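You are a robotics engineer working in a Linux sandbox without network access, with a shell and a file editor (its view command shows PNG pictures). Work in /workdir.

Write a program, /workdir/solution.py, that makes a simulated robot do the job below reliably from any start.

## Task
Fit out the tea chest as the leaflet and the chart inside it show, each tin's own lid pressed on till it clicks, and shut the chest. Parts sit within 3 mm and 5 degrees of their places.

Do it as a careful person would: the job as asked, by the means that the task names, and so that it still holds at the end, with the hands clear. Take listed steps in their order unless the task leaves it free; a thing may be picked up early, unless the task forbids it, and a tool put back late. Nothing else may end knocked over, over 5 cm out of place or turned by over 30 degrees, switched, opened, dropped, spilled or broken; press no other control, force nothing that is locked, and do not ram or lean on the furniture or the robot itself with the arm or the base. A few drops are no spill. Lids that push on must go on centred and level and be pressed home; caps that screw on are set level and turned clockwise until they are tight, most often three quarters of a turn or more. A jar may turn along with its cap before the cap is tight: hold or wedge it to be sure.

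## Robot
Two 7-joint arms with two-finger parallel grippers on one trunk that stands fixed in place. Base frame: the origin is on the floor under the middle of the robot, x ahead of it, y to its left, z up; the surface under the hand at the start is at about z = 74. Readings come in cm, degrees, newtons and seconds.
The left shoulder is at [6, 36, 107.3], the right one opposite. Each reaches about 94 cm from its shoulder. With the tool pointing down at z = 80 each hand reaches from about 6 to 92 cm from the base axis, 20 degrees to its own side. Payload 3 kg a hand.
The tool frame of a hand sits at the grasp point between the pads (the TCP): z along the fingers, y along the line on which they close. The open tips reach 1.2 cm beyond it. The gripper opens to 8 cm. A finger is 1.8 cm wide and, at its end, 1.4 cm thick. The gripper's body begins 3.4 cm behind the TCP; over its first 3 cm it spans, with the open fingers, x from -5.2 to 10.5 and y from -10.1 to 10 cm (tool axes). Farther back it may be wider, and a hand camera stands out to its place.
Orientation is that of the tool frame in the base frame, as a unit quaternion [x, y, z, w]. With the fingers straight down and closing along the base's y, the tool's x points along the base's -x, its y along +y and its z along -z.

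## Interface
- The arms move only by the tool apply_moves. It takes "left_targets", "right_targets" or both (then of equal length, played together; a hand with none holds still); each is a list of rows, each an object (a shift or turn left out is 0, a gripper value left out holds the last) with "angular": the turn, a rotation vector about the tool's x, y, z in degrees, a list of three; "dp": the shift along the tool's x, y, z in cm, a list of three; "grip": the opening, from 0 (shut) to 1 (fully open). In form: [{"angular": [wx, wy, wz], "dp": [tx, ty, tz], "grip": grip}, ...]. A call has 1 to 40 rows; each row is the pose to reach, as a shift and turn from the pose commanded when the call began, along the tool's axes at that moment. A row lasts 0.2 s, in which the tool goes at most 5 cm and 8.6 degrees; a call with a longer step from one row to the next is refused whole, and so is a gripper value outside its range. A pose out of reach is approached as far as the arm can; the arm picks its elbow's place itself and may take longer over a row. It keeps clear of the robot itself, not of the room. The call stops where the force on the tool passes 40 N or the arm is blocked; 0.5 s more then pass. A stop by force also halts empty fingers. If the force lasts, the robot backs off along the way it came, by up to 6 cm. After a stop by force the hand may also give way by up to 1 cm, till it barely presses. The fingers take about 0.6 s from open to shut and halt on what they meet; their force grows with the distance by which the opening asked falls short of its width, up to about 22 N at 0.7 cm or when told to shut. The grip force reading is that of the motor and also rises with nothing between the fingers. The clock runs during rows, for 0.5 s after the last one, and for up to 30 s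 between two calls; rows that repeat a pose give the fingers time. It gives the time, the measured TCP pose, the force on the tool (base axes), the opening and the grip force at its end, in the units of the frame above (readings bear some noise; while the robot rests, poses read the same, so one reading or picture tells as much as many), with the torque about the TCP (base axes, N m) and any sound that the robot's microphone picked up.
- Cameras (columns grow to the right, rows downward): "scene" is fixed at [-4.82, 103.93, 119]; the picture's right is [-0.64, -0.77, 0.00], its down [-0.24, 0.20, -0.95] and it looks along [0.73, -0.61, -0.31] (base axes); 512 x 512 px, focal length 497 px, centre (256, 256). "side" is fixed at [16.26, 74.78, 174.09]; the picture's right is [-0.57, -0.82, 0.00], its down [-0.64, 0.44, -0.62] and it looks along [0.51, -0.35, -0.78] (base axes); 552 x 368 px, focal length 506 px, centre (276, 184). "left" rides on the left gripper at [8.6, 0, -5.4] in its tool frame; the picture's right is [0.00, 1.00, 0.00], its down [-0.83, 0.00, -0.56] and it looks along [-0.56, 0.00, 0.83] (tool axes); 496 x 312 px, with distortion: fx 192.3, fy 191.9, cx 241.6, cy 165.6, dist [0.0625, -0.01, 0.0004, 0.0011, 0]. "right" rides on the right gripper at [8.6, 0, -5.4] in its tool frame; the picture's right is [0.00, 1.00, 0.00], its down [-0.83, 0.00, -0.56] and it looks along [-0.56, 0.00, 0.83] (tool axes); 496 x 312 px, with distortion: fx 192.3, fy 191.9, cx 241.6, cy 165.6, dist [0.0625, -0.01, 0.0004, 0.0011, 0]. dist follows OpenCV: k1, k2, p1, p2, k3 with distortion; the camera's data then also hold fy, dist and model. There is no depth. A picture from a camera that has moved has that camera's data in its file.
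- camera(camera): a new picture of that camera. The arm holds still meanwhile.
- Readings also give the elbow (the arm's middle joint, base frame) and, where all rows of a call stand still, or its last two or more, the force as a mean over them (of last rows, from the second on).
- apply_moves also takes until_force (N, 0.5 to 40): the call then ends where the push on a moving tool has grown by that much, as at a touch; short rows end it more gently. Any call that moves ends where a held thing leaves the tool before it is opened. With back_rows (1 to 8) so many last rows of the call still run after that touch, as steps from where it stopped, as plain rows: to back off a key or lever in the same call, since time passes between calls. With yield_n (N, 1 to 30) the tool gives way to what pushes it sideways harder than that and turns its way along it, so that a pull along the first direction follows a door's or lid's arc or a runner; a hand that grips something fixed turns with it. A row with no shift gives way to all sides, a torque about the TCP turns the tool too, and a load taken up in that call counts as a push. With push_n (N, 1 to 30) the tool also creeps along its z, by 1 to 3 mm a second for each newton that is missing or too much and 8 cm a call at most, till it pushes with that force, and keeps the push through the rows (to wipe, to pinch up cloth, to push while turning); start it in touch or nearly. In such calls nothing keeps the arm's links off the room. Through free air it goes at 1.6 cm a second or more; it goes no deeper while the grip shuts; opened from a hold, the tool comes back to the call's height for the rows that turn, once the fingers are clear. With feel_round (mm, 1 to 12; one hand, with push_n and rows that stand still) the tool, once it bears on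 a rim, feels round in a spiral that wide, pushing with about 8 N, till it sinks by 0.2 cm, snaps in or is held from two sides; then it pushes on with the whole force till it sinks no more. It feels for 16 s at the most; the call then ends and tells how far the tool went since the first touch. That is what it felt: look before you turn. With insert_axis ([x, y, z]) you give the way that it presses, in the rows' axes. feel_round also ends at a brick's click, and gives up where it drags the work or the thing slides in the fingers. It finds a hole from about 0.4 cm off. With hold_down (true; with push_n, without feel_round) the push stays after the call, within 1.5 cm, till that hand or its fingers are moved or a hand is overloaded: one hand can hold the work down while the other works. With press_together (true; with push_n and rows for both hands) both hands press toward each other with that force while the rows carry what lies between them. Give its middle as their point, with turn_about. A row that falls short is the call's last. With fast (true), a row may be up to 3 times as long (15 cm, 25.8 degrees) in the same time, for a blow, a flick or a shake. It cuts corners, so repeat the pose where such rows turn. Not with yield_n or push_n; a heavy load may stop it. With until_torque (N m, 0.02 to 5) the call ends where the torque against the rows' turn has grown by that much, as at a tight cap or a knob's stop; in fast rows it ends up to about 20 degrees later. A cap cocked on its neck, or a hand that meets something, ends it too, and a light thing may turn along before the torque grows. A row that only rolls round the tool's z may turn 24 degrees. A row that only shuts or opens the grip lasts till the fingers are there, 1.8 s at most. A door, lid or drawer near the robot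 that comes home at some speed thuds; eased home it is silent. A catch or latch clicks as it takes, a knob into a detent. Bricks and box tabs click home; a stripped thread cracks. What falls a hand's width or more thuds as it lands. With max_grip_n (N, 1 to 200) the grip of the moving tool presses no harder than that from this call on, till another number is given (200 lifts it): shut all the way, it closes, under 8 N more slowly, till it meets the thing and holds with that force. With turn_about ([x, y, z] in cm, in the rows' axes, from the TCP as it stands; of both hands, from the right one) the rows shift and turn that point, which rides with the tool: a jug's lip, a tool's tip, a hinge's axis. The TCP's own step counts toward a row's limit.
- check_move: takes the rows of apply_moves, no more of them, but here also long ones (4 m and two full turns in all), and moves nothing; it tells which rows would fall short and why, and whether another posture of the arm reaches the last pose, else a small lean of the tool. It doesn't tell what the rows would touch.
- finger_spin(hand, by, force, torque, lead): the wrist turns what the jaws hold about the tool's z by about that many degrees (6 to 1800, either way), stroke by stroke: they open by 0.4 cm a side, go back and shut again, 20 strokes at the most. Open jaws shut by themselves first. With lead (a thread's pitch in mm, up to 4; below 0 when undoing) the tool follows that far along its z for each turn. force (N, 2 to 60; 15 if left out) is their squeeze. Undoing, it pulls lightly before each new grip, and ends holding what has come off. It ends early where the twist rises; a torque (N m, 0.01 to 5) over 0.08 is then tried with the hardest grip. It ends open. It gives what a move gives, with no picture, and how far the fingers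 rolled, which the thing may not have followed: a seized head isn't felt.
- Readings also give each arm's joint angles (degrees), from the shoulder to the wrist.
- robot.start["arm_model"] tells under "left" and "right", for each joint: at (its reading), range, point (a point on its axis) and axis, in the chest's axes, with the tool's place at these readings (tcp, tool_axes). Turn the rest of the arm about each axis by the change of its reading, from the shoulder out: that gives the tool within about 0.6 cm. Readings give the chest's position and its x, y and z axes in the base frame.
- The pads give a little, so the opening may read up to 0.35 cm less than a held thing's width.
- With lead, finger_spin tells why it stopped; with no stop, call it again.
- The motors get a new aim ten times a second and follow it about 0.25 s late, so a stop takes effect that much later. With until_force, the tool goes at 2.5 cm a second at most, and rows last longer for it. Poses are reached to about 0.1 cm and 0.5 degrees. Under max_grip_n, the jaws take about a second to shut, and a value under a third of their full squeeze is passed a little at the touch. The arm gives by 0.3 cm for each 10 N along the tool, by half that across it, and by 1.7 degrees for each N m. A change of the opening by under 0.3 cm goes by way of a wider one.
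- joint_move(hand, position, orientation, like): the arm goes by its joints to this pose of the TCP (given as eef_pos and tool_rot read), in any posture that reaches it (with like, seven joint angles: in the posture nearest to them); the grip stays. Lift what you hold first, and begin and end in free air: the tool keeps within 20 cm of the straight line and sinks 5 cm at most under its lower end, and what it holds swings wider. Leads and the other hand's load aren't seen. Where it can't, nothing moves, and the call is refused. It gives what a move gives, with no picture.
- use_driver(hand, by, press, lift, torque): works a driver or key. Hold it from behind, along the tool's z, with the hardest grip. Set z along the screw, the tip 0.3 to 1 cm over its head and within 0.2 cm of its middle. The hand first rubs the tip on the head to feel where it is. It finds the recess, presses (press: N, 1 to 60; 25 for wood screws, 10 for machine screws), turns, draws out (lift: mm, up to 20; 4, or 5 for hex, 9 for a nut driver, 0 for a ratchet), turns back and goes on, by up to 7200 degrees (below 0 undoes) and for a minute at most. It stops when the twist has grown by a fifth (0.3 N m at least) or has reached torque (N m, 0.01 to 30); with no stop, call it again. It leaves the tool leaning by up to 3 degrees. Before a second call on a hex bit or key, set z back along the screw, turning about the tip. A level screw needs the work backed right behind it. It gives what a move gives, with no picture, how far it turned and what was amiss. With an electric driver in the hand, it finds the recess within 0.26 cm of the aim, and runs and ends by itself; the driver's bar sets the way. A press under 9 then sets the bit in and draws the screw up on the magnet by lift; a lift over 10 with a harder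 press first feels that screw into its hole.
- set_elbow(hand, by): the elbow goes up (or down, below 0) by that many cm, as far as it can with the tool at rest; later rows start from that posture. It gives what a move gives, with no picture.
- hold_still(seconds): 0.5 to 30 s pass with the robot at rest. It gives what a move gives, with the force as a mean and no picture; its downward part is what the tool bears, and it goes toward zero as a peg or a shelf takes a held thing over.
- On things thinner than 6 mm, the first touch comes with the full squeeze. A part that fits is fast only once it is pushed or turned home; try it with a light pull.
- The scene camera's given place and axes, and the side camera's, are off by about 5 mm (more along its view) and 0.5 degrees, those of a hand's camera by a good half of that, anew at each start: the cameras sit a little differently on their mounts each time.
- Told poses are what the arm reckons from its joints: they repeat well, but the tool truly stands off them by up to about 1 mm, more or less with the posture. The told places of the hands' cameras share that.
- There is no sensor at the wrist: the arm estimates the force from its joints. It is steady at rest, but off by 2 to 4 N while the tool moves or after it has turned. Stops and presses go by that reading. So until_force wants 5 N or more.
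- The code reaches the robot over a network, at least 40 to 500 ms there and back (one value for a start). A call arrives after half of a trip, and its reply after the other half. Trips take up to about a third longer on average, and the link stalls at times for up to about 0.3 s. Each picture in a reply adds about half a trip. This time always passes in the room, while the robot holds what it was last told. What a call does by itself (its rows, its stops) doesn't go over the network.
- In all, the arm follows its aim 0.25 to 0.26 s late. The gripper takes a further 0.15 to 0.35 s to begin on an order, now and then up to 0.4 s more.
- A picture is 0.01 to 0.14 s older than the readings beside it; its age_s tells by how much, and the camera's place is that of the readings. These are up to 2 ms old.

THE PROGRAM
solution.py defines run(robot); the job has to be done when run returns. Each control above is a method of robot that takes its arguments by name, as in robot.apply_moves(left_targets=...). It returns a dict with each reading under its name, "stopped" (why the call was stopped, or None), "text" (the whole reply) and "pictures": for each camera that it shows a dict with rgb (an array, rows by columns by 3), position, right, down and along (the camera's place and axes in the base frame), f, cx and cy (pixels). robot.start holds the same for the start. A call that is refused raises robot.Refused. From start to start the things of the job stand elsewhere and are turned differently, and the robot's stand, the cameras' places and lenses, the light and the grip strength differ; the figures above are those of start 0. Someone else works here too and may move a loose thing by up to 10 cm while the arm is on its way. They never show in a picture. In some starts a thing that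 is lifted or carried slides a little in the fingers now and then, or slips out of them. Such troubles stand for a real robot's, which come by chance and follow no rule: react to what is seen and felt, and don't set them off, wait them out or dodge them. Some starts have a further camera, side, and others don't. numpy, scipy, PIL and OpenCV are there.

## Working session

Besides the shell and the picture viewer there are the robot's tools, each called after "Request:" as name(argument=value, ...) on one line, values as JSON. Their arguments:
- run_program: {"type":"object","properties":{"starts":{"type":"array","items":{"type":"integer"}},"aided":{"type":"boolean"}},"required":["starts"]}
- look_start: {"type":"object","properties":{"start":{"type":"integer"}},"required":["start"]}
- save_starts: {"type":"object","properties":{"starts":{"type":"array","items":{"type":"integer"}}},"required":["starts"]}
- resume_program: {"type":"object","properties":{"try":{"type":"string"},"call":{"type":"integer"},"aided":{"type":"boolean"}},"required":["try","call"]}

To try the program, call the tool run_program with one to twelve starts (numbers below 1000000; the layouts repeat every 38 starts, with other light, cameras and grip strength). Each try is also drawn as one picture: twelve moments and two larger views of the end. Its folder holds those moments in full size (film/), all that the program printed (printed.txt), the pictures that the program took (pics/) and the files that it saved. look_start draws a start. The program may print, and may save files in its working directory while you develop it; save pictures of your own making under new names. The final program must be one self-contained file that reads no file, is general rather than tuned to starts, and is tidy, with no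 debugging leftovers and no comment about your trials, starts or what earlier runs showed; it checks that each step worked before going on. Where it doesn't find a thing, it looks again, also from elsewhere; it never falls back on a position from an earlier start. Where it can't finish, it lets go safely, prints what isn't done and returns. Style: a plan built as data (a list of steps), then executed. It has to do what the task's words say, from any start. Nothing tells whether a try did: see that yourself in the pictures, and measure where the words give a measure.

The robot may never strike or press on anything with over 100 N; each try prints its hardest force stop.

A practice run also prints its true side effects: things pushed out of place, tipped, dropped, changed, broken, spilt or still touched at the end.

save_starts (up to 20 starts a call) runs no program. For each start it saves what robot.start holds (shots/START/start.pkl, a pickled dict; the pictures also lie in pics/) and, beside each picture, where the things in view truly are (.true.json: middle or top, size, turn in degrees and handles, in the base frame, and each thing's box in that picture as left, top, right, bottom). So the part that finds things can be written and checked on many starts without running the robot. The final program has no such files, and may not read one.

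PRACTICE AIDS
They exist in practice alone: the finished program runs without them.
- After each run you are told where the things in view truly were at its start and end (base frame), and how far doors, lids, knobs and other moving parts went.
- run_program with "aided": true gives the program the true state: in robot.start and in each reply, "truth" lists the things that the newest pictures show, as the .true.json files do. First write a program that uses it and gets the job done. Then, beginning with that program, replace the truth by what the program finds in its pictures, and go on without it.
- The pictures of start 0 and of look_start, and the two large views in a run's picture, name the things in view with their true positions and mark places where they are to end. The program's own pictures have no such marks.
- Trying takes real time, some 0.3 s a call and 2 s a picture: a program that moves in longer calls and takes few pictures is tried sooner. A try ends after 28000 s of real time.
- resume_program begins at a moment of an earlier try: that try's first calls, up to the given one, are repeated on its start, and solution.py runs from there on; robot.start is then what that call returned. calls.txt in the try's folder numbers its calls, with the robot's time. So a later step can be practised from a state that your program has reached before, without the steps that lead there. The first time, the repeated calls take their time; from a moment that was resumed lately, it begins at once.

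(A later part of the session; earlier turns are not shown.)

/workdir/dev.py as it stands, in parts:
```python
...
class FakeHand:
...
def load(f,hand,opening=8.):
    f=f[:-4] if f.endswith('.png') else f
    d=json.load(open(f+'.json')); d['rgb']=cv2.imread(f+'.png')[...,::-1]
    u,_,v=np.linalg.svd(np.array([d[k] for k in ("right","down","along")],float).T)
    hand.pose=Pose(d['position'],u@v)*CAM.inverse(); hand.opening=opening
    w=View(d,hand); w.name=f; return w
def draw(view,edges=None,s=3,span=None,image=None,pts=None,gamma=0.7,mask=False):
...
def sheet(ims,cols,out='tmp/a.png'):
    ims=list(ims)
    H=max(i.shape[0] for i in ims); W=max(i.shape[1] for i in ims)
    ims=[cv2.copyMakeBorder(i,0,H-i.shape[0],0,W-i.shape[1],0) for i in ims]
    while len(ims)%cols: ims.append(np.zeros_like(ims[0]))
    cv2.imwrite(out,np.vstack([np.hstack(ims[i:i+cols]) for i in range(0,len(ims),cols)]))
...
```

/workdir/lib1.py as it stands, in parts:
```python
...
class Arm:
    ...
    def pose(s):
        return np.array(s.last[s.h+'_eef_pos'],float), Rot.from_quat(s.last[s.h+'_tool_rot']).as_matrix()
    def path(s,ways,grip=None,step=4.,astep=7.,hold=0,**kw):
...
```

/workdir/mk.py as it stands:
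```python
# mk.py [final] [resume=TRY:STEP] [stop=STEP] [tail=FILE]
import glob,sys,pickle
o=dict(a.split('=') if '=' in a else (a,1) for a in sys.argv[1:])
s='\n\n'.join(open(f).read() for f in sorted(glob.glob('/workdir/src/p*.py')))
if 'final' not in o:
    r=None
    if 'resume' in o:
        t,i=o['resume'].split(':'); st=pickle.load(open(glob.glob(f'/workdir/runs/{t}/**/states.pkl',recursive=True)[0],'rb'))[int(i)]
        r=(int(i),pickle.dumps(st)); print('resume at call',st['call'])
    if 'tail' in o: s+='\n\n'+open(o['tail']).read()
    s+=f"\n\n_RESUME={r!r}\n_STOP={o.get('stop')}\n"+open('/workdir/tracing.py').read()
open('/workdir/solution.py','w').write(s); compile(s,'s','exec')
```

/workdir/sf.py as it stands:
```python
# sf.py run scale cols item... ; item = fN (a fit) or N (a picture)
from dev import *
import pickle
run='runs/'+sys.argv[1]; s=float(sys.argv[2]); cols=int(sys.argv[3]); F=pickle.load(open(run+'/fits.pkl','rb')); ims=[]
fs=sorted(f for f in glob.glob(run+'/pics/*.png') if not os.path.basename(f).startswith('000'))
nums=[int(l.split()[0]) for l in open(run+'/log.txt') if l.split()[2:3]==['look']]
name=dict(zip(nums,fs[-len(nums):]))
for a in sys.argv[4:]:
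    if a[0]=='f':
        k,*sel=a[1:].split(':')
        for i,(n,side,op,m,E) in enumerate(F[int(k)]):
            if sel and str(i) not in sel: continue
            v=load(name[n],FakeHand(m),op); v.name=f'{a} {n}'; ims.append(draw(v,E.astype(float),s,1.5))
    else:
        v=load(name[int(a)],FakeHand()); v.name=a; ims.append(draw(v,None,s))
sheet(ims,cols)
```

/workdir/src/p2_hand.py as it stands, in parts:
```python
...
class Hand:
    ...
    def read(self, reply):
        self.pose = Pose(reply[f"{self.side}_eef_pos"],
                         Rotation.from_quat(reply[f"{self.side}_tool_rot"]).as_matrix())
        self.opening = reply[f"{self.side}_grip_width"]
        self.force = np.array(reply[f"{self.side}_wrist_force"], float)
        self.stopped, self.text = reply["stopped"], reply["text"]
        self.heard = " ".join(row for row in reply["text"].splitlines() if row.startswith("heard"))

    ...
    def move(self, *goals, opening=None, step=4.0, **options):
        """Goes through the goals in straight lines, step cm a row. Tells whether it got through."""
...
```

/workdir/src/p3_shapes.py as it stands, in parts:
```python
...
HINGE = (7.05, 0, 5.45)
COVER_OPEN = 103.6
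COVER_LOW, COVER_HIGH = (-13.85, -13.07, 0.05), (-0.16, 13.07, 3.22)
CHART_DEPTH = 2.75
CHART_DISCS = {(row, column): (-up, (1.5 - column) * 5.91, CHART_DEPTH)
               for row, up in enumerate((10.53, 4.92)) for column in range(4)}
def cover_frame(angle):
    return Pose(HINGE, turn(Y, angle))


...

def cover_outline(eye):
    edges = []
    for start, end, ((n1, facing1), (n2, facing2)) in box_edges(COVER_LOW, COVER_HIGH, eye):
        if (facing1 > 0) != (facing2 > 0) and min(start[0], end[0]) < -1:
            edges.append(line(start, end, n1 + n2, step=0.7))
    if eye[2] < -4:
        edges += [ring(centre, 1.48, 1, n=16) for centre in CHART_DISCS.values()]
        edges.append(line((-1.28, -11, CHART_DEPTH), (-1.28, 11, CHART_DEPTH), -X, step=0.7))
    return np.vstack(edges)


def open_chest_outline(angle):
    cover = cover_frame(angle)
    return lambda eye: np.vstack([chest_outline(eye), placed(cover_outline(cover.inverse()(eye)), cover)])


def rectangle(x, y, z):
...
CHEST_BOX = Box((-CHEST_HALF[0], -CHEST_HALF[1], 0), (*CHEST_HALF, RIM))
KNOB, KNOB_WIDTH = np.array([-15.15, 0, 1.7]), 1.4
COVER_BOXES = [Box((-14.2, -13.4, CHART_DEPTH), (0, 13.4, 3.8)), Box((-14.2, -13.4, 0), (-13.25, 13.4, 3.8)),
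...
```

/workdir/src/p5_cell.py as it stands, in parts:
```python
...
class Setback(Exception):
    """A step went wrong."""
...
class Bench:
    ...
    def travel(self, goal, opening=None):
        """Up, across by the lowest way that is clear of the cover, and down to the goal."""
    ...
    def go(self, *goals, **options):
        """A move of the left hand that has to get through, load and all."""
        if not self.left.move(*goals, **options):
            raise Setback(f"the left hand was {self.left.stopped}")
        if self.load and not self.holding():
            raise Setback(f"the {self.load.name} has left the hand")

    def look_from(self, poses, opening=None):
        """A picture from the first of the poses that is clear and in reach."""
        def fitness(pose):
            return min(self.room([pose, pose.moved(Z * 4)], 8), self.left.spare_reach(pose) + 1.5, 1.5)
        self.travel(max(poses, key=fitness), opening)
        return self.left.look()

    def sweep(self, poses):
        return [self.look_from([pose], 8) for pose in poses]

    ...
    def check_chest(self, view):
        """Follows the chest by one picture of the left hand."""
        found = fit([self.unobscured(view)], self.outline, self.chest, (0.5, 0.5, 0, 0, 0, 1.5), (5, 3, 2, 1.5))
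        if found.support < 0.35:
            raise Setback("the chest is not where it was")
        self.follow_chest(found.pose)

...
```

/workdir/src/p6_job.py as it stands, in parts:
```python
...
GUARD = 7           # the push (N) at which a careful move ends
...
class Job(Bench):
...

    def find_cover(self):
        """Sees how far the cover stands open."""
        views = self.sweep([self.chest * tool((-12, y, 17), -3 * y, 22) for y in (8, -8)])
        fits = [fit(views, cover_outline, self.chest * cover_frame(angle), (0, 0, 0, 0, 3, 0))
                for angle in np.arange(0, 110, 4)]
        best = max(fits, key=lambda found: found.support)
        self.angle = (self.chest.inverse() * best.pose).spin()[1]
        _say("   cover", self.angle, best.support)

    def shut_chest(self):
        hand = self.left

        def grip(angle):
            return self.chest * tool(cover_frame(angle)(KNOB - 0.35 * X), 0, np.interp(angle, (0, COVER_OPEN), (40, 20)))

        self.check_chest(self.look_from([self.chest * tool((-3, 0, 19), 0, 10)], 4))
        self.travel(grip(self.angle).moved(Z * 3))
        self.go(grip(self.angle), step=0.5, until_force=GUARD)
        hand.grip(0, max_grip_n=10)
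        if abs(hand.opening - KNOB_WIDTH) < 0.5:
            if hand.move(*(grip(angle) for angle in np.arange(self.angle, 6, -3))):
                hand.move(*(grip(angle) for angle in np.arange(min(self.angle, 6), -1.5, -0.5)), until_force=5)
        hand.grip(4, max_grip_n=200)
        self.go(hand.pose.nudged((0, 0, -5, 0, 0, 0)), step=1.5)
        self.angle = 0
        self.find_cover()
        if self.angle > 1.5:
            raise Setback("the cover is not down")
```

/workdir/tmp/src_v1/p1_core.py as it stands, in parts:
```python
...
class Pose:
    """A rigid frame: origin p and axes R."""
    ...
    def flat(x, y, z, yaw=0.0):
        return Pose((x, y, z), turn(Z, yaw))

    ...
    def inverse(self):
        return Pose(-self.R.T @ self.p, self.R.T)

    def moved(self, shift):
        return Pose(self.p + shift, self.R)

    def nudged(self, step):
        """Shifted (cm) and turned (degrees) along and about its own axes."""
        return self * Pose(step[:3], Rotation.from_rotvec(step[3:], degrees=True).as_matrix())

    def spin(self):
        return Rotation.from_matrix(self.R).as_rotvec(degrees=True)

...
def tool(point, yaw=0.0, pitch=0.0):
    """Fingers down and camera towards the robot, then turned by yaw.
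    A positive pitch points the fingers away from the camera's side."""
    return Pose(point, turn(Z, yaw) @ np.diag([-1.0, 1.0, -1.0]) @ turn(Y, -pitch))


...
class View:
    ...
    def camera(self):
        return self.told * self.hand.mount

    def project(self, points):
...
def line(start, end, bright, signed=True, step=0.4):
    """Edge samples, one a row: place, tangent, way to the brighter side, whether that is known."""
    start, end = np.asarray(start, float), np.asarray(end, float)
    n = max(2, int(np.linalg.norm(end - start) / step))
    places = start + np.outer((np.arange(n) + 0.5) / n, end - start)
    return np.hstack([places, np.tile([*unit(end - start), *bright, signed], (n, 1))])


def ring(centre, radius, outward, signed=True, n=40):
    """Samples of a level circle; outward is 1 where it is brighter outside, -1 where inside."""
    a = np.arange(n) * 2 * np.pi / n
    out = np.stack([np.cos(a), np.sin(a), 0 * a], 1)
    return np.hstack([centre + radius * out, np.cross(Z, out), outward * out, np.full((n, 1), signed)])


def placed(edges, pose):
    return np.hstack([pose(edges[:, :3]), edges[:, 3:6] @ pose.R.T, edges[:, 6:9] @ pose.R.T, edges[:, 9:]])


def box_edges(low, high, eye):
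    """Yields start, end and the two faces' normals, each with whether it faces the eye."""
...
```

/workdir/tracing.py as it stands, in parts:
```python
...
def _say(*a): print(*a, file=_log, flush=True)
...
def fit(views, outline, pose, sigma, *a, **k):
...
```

```bash
cd /workdir; cat runs/017_start0/log.txt; python sf.py 017_start0 1.5 3 $(grep ' look ' runs/017_start0/log.txt | awk '{print $1}')
```

```text
=== step 3 after call 63: exp
 64 l travel<look_from n13  p[71.1, 26.7, 93.1] c[-3.04, 0.0, 19.1] h13 F[2.5, 4.2, 0.7] w3.96   
 65 l look look_from
      fit#0 check_chest [65] d[-0.08, 0.08, 0.0] r[0.0, 0.0, 0.1] -> [73.94, 27.43, 73.96] 13.2 s0.83 n302 
 66 l travel n8  p[86.0, 30.2, 97.3] c[12.42, -0.02, 23.31] h13 F[2.1, 4.5, 0.8] w3.96   
 67 l  n6 {'until_force': 7} p[86.0, 30.2, 94.4] c[12.41, -0.07, 20.4] h13 F[1.9, -0.5, 0.7] w3.96   
 68 l look 
 69 l grip n1  p[86.1, 30.2, 94.4] c[12.46, -0.03, 20.41] h13 F[1.7, 0.5, -0.2] w1.54   
 70 l  n5  p[82.4, 29.4, 95.2] c[8.71, -0.0, 21.29] h13 F[3.2, -1.2, 2.2] w1.54   
angle 90 [8.75, 0.0, 21.2]
 71 l look 
 72 l  n11  p[74.5, 27.6, 93.9] c[0.56, 0.05, 19.9] h13 F[1.3, -1.2, 1.2] w1.54   
angle 60 [0.65, 0.0, 19.94]
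 73 l look 
 74 l  n11  p[68.4, 26.2, 88.6] c[-5.7, 0.02, 14.68] h13 F[2.4, 0.6, -0.9] w1.54   
angle 30 [-5.74, -0.0, 14.8]
 75 l look 
 76 l  n7  p[66.1, 25.5, 84.5] c[-8.08, -0.08, 10.54] h13 F[-1.6, 1.1, 0.1] w1.54   
angle 12 [-8.0, 0.0, 10.39]
 77 l look 
 78 l  n14  p[66.0, 25.6, 83.3] c[-8.19, 0.07, 9.31] h13 F[1.0, -1.7, -0.2] w1.54   
angle 8 [-8.31, 0.0, 9.33]
 79 l  n7  p[65.8, 25.6, 82.7] c[-8.35, 0.03, 8.73] h13 F[4.2, 0.9, 0.0] w1.54   
angle 6 [-8.44, -0.0, 8.79]
 80 l  n7  p[65.6, 25.4, 82.4] c[-8.56, -0.05, 8.4] h13 F[3.7, 2.1, 5.2] w1.54   
angle 4 [-8.54, -0.0, 8.24]
 81 l look 
 82 l  n4  p[65.6, 25.4, 82.4] c[-8.56, -0.04, 8.4] h13 F[3.0, 1.2, 14.2] w1.54   
angle 3 [-8.59, -0.0, 7.97]
 83 l grip n1  p[65.6, 25.4, 82.4] c[-8.58, -0.05, 8.4] h13 F[1.8, -0.2, 0.3] w4.03   
 84 l  n4  p[62.4, 24.8, 85.6] c[-11.79, 0.02, 11.65] h13 F[1.1, -1.0, -0.2] w4.03   
 85 l look 
    cpu 0.4
```

View /workdir/tmp/a.png

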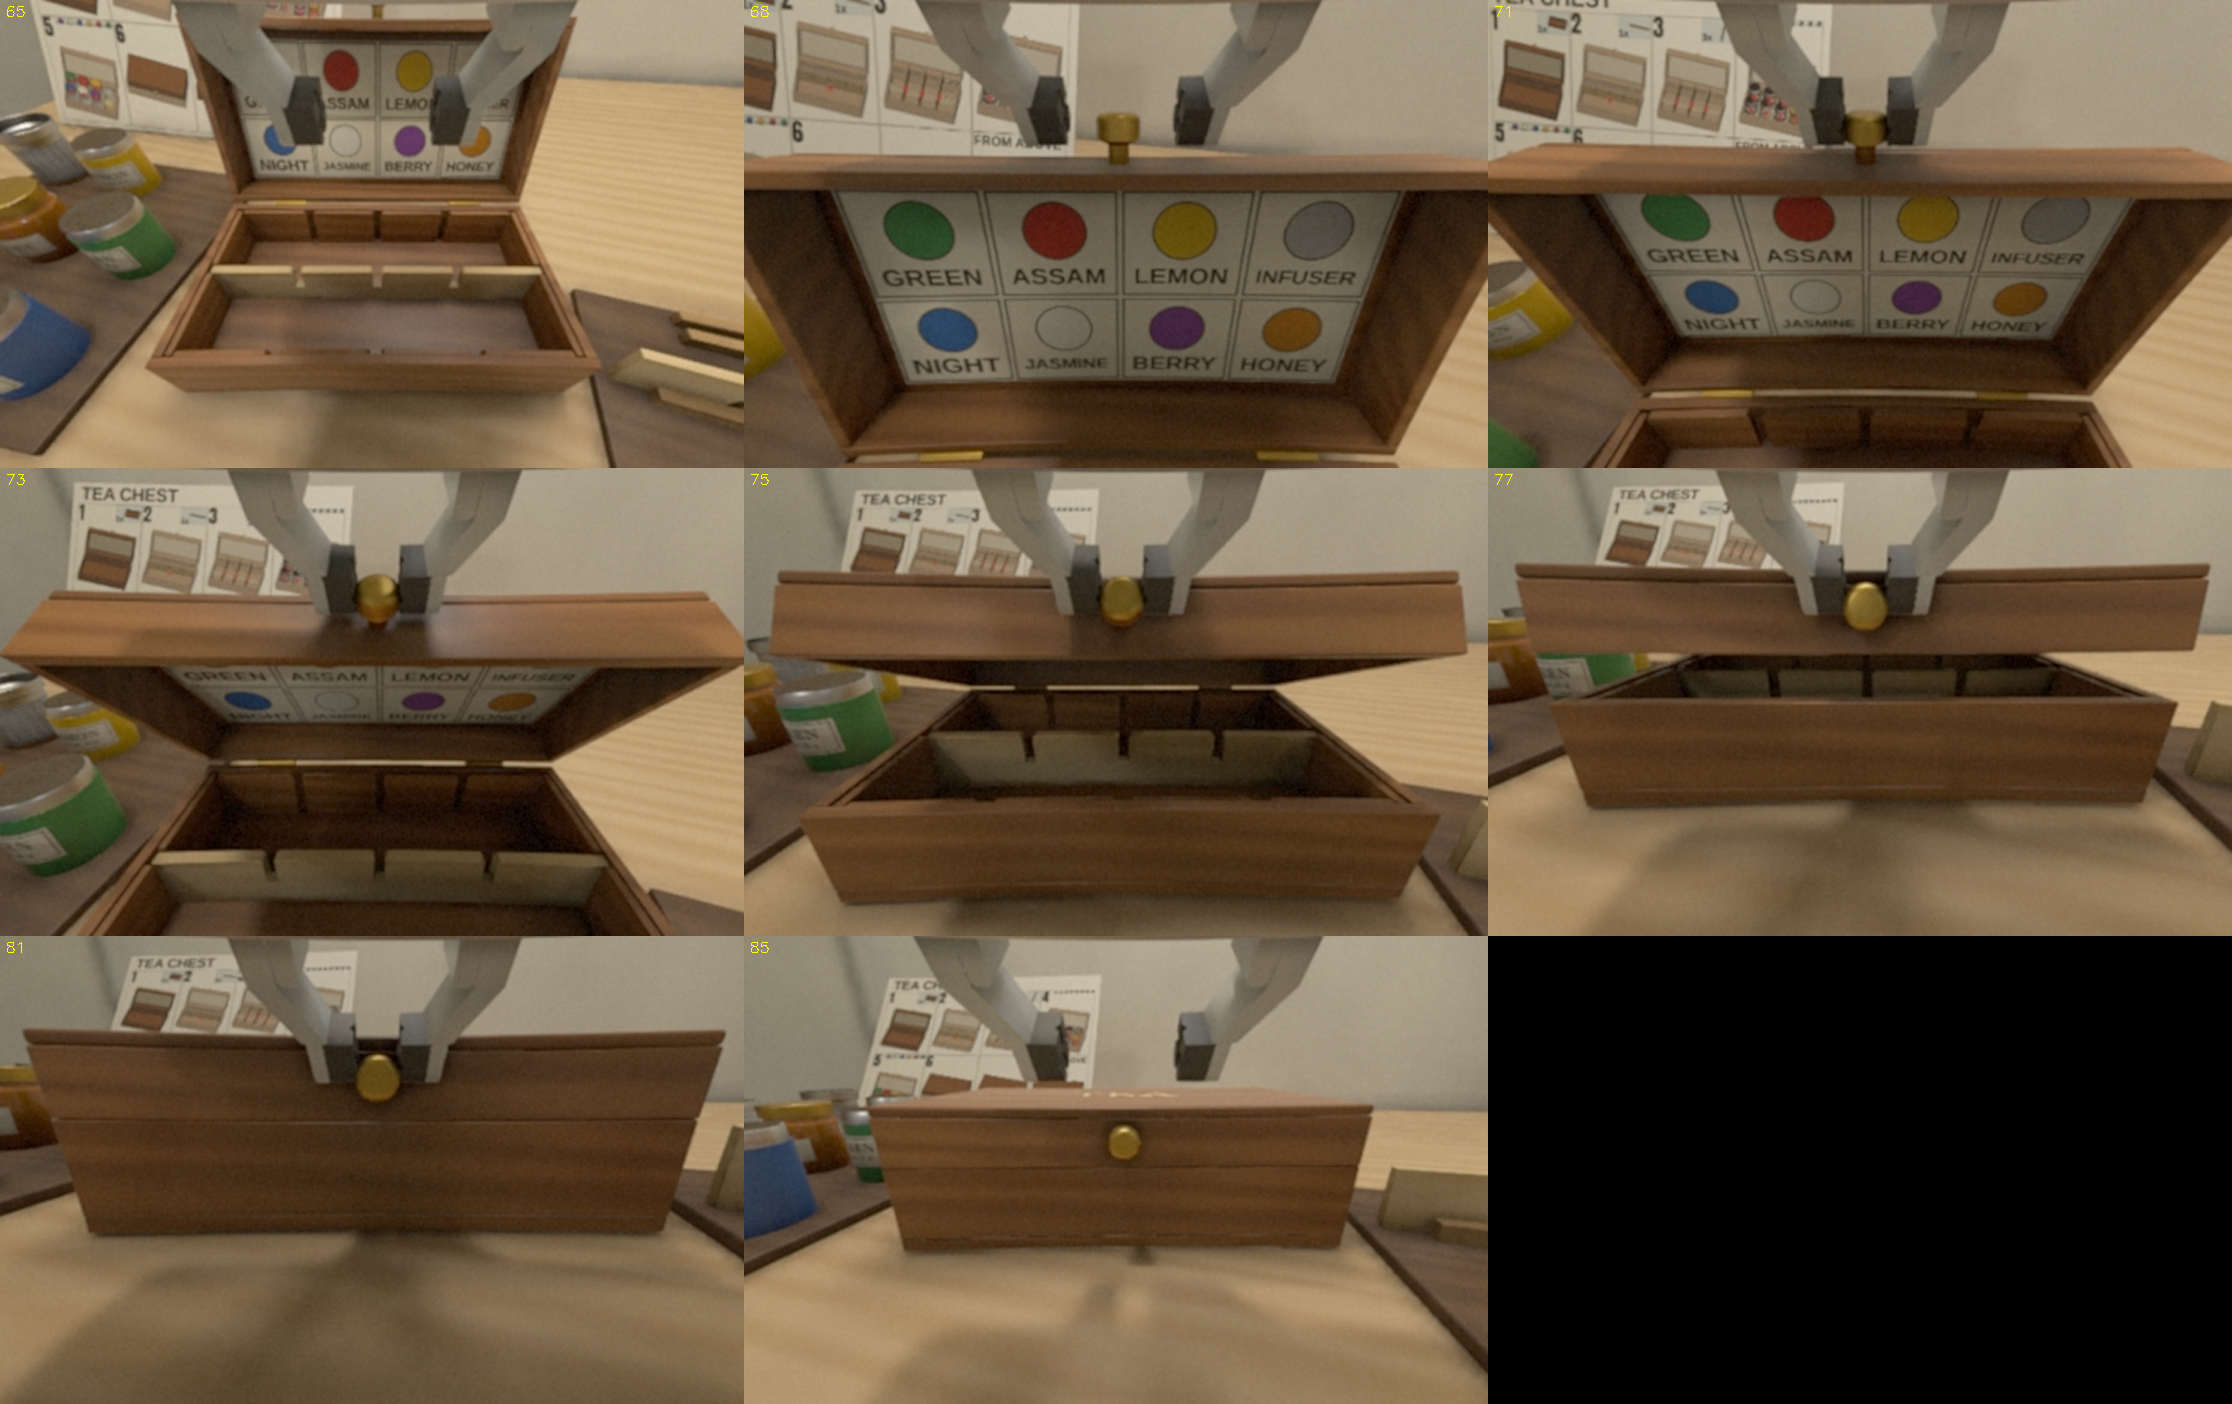

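```bash
cd /workdir; cat > t9.py <<'E'
from dev import *
import pickle
run='runs/017_start0'
st=pickle.load(open(run+'/states.pkl','rb'))[3]
h=FakeHand(); h.mount=Pose(st['lm'][0],np.array(st['lm'][1]))
chest=Pose.flat(73.94,27.43,73.96,13.2)
fs=sorted(f for f in glob.glob(run+'/pics/*.png') if not os.path.basename(f).startswith('000'))
ims=[]
def crop(v,c,pts,s=12,r=26):
    p=v.project(c); im=draw(v,None,s,pts=pts); im=cv2.rotate(im,cv2.ROTATE_180)
    x,y=int(p[0]*s),int(p[1]*s); im=cv2.copyMakeBorder(im,r*s,r*s,r*s,r*s,0)
    return cv2.rotate(im[y:y+2*r*s,x:x+2*r*s],cv2.ROTATE_180)
a=np.linspace(0,6.28,40)
def knob(K=(0,1.7)): return np.vstack([np.stack([0*a+x,0.75*np.cos(a),K[1]+0.75*np.sin(a)],1) for x in (-14.65,-15.55)]+[[(x,y,z) for x in (-13.85,) for y in np.arange(-3,3,.1) for z in (0.05,3.22)]])
for f,ang,ch in zip(fs,(103.6,103.6,None,None,None,None,None,None),[chest]*8):
    v=load(f,h,1.54)
    if ang is None:
        ff=fit([v],chest_outline,chest,(.5,.5,0,0,0,2)); ch=ff.pose
        def o(eye):
            return np.vstack([line((-13.85,-12,0.05),(-13.85,-2,0.05),-Z,False),line((-13.85,2,0.05),(-13.85,12,0.05),-Z,False),line((-13.85,-13.07,0.2),(-13.85,-13.07,2.6),-Y,False),line((-13.85,13.07,0.2),(-13.85,13.07,2.6),Y,False)])
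        t=ch.inverse()(v.tool.p)-HINGE; g=np.degrees(np.arctan2(t[2],-t[0]))-6.3
        b=max((fit([v],o,ch*cover_frame(g+d),(0,0,0,0,3,0)) for d in (-6,-4,-2,0,2)),key=lambda f:f.count)
        ang=(ch.inverse()*b.pose).spin()[1]
        if f==fs[-1] or f==fs[-2]: ang=0
        print(f,ch.p,ff.support,g,ang,b.support,'knob in hand',v.tool.inverse()((ch*cover_frame(ang))(KNOB)))
    c=ch*cover_frame(ang)
    ims.append(crop(v,c(KNOB),c(knob()),8,30))
sheet(ims,4)
E
python t9.py
```

```text
runs/017_start0/pics/092_left.png [73.99145169 27.45693793 73.96      ] 0.5142857142857142 89.03657203468705 89.2799073778471 0.8490566037735849 knob in hand [ 0.24384532 -0.00567601  0.65224227]
runs/017_start0/pics/094_left.png [73.85764197 27.41767452 73.96      ] 0.5142857142857142 59.465439485461644 58.01363842878974 0.9824561403508771 knob in hand [ 0.40238068 -0.01446841  0.63026315]
runs/017_start0/pics/097_left.png [73.9065965  27.40828688 73.96      ] 0.47701149425287354 29.69850873059686 26.3331942001461 0.7333333333333333 knob in hand [ 0.60971482 -0.03058951  0.86913522]
runs/017_start0/pics/099_left.png [73.71237776 27.27867489 73.96      ] 0.5344827586206896 12.56590593352951 8.518475522919239 0.8166666666666667 knob in hand [ 0.52752037 -0.06915727  1.09892257]
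runs/017_start0/pics/104_left.png [73.65243406 27.51639164 73.96      ] 0.22413793103448276 4.7249870151349755 0 0.5166666666666667 knob in hand [0.5774173  0.36643135 1.2302544 ]
runs/017_start0/pics/109_left.png [73.70548955 27.44056128 73.96      ] 0.21839080459770116 12.2313107376204 0 0.85 knob in hand [0.10629805 0.14833741 5.79702219]
```

View /workdir/tmp/a.png

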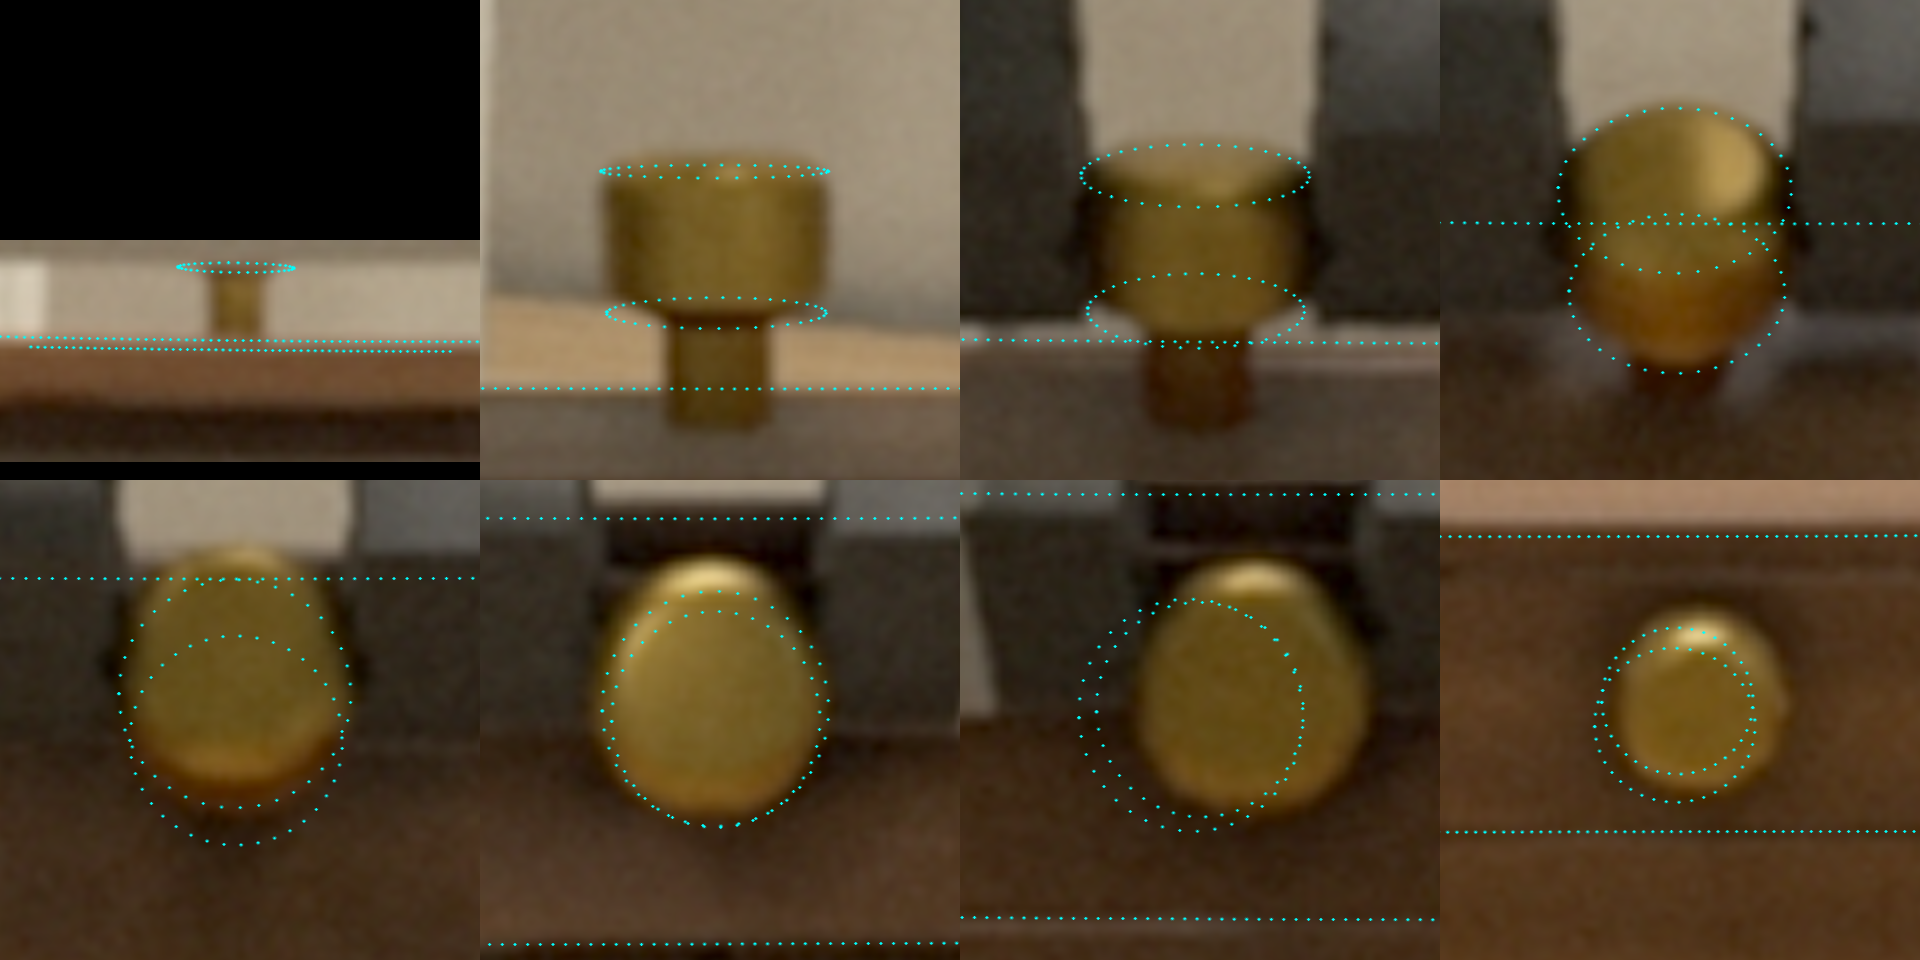

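```bash
cd /workdir; python - <<'E'
import re
p='src/p3_shapes.py'; s=open(p).read()
old=s[s.index('def cover_outline'):s.index('def open_chest_outline')]
new='''def cover_outline(eye):
    edges = []
    for start, end, ((n1, facing1), (n2, facing2)) in box_edges(COVER_LOW, COVER_HIGH, eye):
        if min(start[0], end[0]) > -1 or eye[2] > 0 and end[2] == COVER_LOW[2]:
            continue
        if (facing1 > 0) != (facing2 > 0):
            edges.append(line(start, end, n1 + n2, step=0.7))
        elif facing1 > 0 and n2[2] > 0:
            edges.append(line(start, end, -n1, step=0.7))
    if eye[2] < -4:
        edges += [ring(centre, 1.48, 1, n=16) for centre in CHART_DISCS.values()]
        edges.append(line((-1.28, -11, CHART_DEPTH), (-1.28, 11, CHART_DEPTH), -X, step=0.7))
    return np.vstack(edges)


'''
s=s.replace(old,new); open(p,'w').write(s)
E
cat > t9.py <<'E'
from dev import *
import pickle
run='runs/017_start0'
st=pickle.load(open(run+'/states.pkl','rb'))[3]
h=FakeHand(); h.mount=Pose(st['lm'][0],np.array(st['lm'][1]))
chest=Pose.flat(73.94,27.43,73.96,13.2)
fs=sorted(f for f in glob.glob(run+'/pics/*.png') if not os.path.basename(f).startswith('000'))+['runs/016_start0/pics/097_left.png','runs/016_start0/pics/099_left.png']
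ims=[]
for f in fs:
    v=load(f,h,(4,4,1.5,1.5,1.5,1.5,1.5,4,8,8)[fs.index(f)])
    fits=[fit([v],cover_outline,chest*cover_frame(a),(.2,.2,0,0,2,0)) for a in np.arange(0,110,3)]
    r=sorted([(round(x.support,2),x.count,round((chest.inverse()*x.pose).spin()[1],1)) for x in fits],reverse=True)
    u=[]
    for x in r:
        if all(abs(x[2]-y[2])>1.5 for y in u): u.append(x)
    print(f,[tuple(map(float,x)) for x in u[:4]])
    b=max(fits,key=lambda x:x.support)
    ims.append(draw(v,placed(cover_outline(b.pose.inverse()(v.camera.p)),b.pose),1.2,1.5))
sheet(ims,3)
E
python t9.py
```

```text
runs/017_start0/pics/085_left.png [(0.88, 122.0, 104.0), (0.82, 112.0, 101.1), (0.57, 82.0, 98.2), (0.48, 40.0, 30.5)]
runs/017_start0/pics/088_left.png [(0.89, 195.0, 103.7), (0.68, 28.0, 85.0), (0.62, 10.0, 68.8), (0.42, 94.0, 106.4)]
runs/017_start0/pics/092_left.png [(0.88, 198.0, 89.2), (0.68, 15.0, 60.2), (0.56, 31.0, 74.4), (0.52, 118.0, 91.3)]
runs/017_start0/pics/094_left.png [(0.68, 158.0, 57.6), (0.52, 36.0, 43.9), (0.52, 17.0, 39.5), (0.39, 12.0, 35.5)]
runs/017_start0/pics/097_left.png [(0.86, 63.0, 27.0), (0.35, 29.0, 13.9), (0.34, 28.0, 8.4), (0.24, 17.0, 29.0)]
runs/017_start0/pics/099_left.png [(0.76, 25.0, 9.2), (0.41, 15.0, 6.2), (0.12, 14.0, 35.2), (0.11, 9.0, 63.1)]
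runs/017_start0/pics/104_left.png [(0.77, 27.0, 0.9), (0.12, 17.0, 15.0), (0.09, 6.0, 69.6), (0.09, 6.0, 47.9)]
runs/017_start0/pics/109_left.png [(0.52, 43.0, 0.5), (0.36, 26.0, 11.9), (0.24, 33.0, 103.6), (0.24, 32.0, 101.0)]
runs/016_start0/pics/097_left.png [(0.97, 68.0, 0.3), (0.75, 52.0, 3.2), (0.61, 42.0, 6.8), (0.56, 20.0, 19.8)]
runs/016_start0/pics/099_left.png [(0.89, 62.0, 0.3), (0.71, 50.0, 3.1), (0.67, 24.0, 19.8), (0.66, 37.0, 15.8)]
```

View /workdir/tmp/a.png

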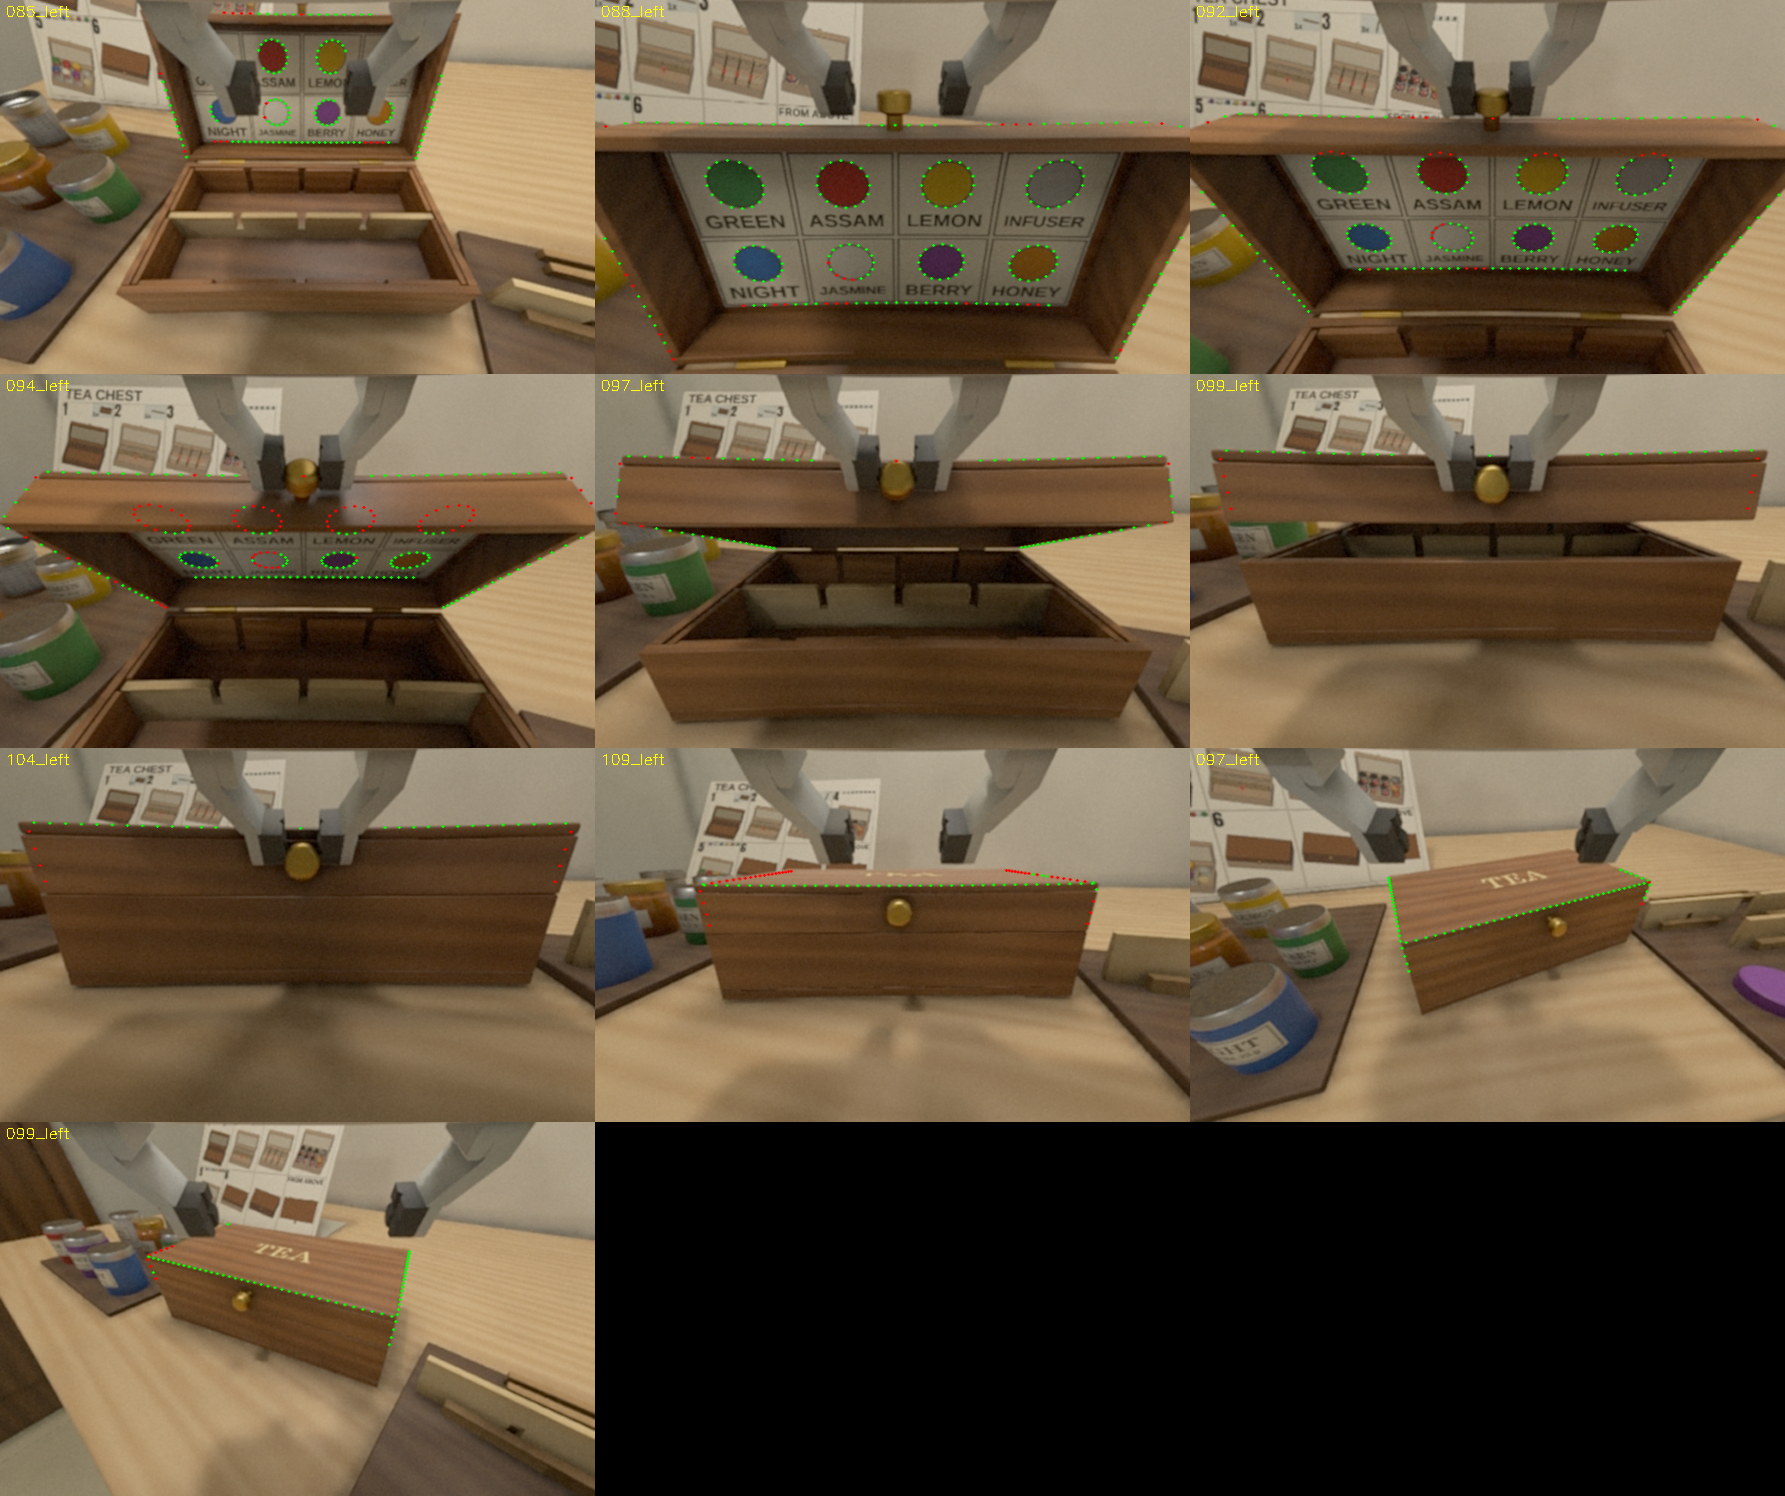

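```bash
cd /workdir; python - <<'E'
p='src/p6_job.py'; s=open(p).read()
old=s[s.index('    def find_cover'):]
new='''    def find_cover(self):
        """Sees how far the cover stands open."""
        views = self.sweep([self.chest * tool((-12, y, 17), -3 * y, 22) for y in (8, -8)])
        fits = [fit(views, cover_outline, self.chest * cover_frame(angle), (0.2, 0.2, 0, 0, 2, 0))
                for angle in range(0, 110, 3)]
        best = max(fits, key=lambda found: found.support)
        self.angle = (self.chest.inverse() * best.pose).spin()[1]
        _say("   cover", self.angle, best.support)

    def shut_chest(self):
        """Takes the cover by its knob and eases it home. The knob creeps towards the fingertips on the way."""
        hand = self.left

        def grip(angle):
            pitch = np.interp(angle, (0, COVER_OPEN), (40, 20))
            return self.chest * tool(cover_frame(angle)(KNOB - (0.45, 0, 0.5)), 0, pitch)

        self.check_chest(self.look_from([self.chest * tool((-3, 0, 19), 0, 10)], 4))
        self.travel(grip(self.angle).moved(Z * 3))
        self.go(grip(self.angle), step=0.5, until_force=GUARD)
        hand.grip(0)
        if abs(hand.opening - KNOB_WIDTH) < 0.5 and hand.move(*map(grip, np.arange(self.angle, 8, -2.5))):
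            hand.move(*map(grip, np.arange(min(self.angle, 8), -1.5, -0.25)), until_force=GUARD)
        hand.grip(4)
        self.go(hand.pose.nudged((0, 0, -5, 0, 0, 0)), step=1.5)
        self.angle = 0
        self.find_cover()
        if self.angle > 1.5:
            raise Setback("the cover is not down")
'''
s=s.replace(old,new); open(p,'w').write(s)
p='src/p3_shapes.py'; s=open(p).read()
s=s.replace("np.array([-15.15, 0, 1.7]), 1.4","np.array([-15.15, 0, 1.7]), 1.5"); open(p,'w').write(s)
E
python mk.py; nproc; python - <<'E'
import json,glob
for k in range(38):
    fs=glob.glob(f'/workdir/shots/{k}/pics/*side*.true.json')+glob.glob(f'/workdir/shots/{k}/pics/*scene*.true.json')
    if not fs: continue
    d=json.load(open(fs[0]))
    if k==0: print(str(d)[:600])
    L=d if isinstance(d,list) else d.get('things',d)
    for t in L:
        if 'chest' in str(t.get('name','')) : print(k,{a:b for a,b in t.items() if a in('middle','turn','turned','turn_deg')}); break
E
```

```text
2
{'time_s': 0.0, 'things': [{'name': 'tea chest', 'centre': [74.0, 27.5, 76.7], 'size': [26.2, 13.8, 5.4], 'yaw': -77.0, 'tilt': 0, 'foot_top_z': [74.0, 79.4], 'box': [241, 146, 356, 253]}, {'name': 'long divider', 'centre': [87.5, -3.9, 76.9], 'size': [24.9, 0.6, 4.0], 'yaw': -92.0, 'tilt': 0, 'foot_top_z': [74.9, 78.9], 'box': [325, 90, 398, 135]}, {'name': 'short divider', 'centre': [82.8, 3.8, 76.9], 'size': [12.5, 0.6, 4.0], 'yaw': -92.0, 'tilt': 0, 'foot_top_z': [74.9, 78.9], 'box': [332, 119, 371, 149]}, {'name': 'short divider', 'centre': [82.3, -11.2, 76.9], 'size': [12.5, 0.6, 4.0], '
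0 {}
1 {}
2 {}
3 {}
4 {}
5 {}
6 {}
7 {}
8 {}
9 {}
10 {}
11 {}
12 {}
13 {}
14 {}
15 {}
16 {}
17 {}
18 {}
19 {}
20 {}
21 {}
22 {}
23 {}
24 {}
25 {}
26 {}
27 {}
28 {}
29 {}
30 {}
31 {}
32 {}
33 {}
34 {}
35 {}
36 {}
37 {}
```

```bash
cd /workdir; python - <<'E'
import json,glob
for k in range(38):
    T={}
    for f in glob.glob(f'/workdir/shots/{k}/pics/*.true.json'):
        for t in json.load(open(f))['things']: T[t['name']]=t
    c=T.get('tea chest'); l=T.get('long divider')
    print(k,c and (c['centre'][:2],c['yaw']+90),l and (l['centre'][:2],l['yaw']+90))
E
```

```text
0 ([74.0, 27.5], 13.0) ([87.5, -3.9], -2.0)
1 ([73.5, 27.1], -3.0) ([87.0, -6.2], -7.0)
2 ([74.6, 27.8], 14.0) ([87.5, -4.5], 0.0)
3 ([69.2, 28.5], 0.0) ([87.0, -2.6], 7.0)
4 ([69.7, 28.3], -15.0) ([87.4, -2.6], 2.0)
5 ([72.1, 27.2], -15.0) ([87.7, -6.3], -1.0)
6 ([69.8, 28.7], 11.0) ([87.5, -4.5], 0.0)
7 ([68.3, 26.0], 10.0) ([87.5, -5.1], 2.0)
8 ([68.1, 28.2], -2.0) ([87.2, -2.2], 7.0)
9 ([73.5, 29.9], 11.0) ([87.8, -3.9], -1.0)
10 ([75.8, 28.3], 5.0) ([87.1, -4.4], 4.0)
11 ([74.1, 29.6], -2.0) ([87.6, -6.0], -9.0)
12 ([74.3, 27.5], 1.0) ([87.9, -4.6], -3.0)
13 ([69.2, 27.2], -23.0) ([87.5, -4.5], 0.0)
14 ([75.3, 30.1], -1.0) ([87.6, -6.3], -9.0)
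15 ([69.0, 29.1], 4.0) ([87.8, -6.5], -7.0)
16 ([69.6, 27.7], 1.0) ([88.0, -2.6], 7.0)
17 ([71.7, 27.5], -10.0) ([87.7, -4.1], -3.0)
18 ([70.7, 28.5], -10.0) ([87.9, -3.3], -1.0)
19 ([69.2, 27.6], -13.0) ([87.9, -4.0], 9.0)
20 ([74.7, 30.2], 5.0) ([87.5, -4.5], 0.0)
21 ([75.2, 29.2], -7.0) ([87.7, -6.2], -4.0)
22 ([69.4, 26.8], -5.0) ([87.5, -3.6], 1.0)
23 ([72.7, 28.4], -18.0) ([87.4, -4.3], -1.0)
24 ([69.6, 28.2], 3.0) ([87.8, -6.4], -1.0)
25 ([76.4, 25.1], 17.0) ([87.5, -6.0], 6.0)
26 ([75.2, 28.1], 2.0) ([87.3, -4.1], 0.0)
27 ([72.3, 27.7], 0.0) ([87.2, -2.7], 1.0)
28 ([74.8, 26.3], 23.0) ([87.2, -6.1], -3.0)
29 ([73.9, 28.0], 12.0) ([87.4, -4.2], -3.0)
30 ([70.3, 29.1], -5.0) ([87.2, -6.0], -8.0)
31 ([70.3, 26.4], -5.0) ([87.4, -6.4], -3.0)
32 ([68.3, 27.9], 16.0) ([87.8, -3.5], 2.0)
33 ([69.4, 28.8], -8.0) ([88.0, -3.9], -4.0)
34 ([71.2, 27.9], 2.0) ([88.0, -4.7], -5.0)
35 ([72.1, 26.6], 3.0) ([87.6, -6.0], -5.0)
36 ([69.2, 28.7], 2.0) ([87.2, -5.2], -2.0)
37 ([76.4, 29.3], -3.0) ([87.5, -4.5], 0.0)
```

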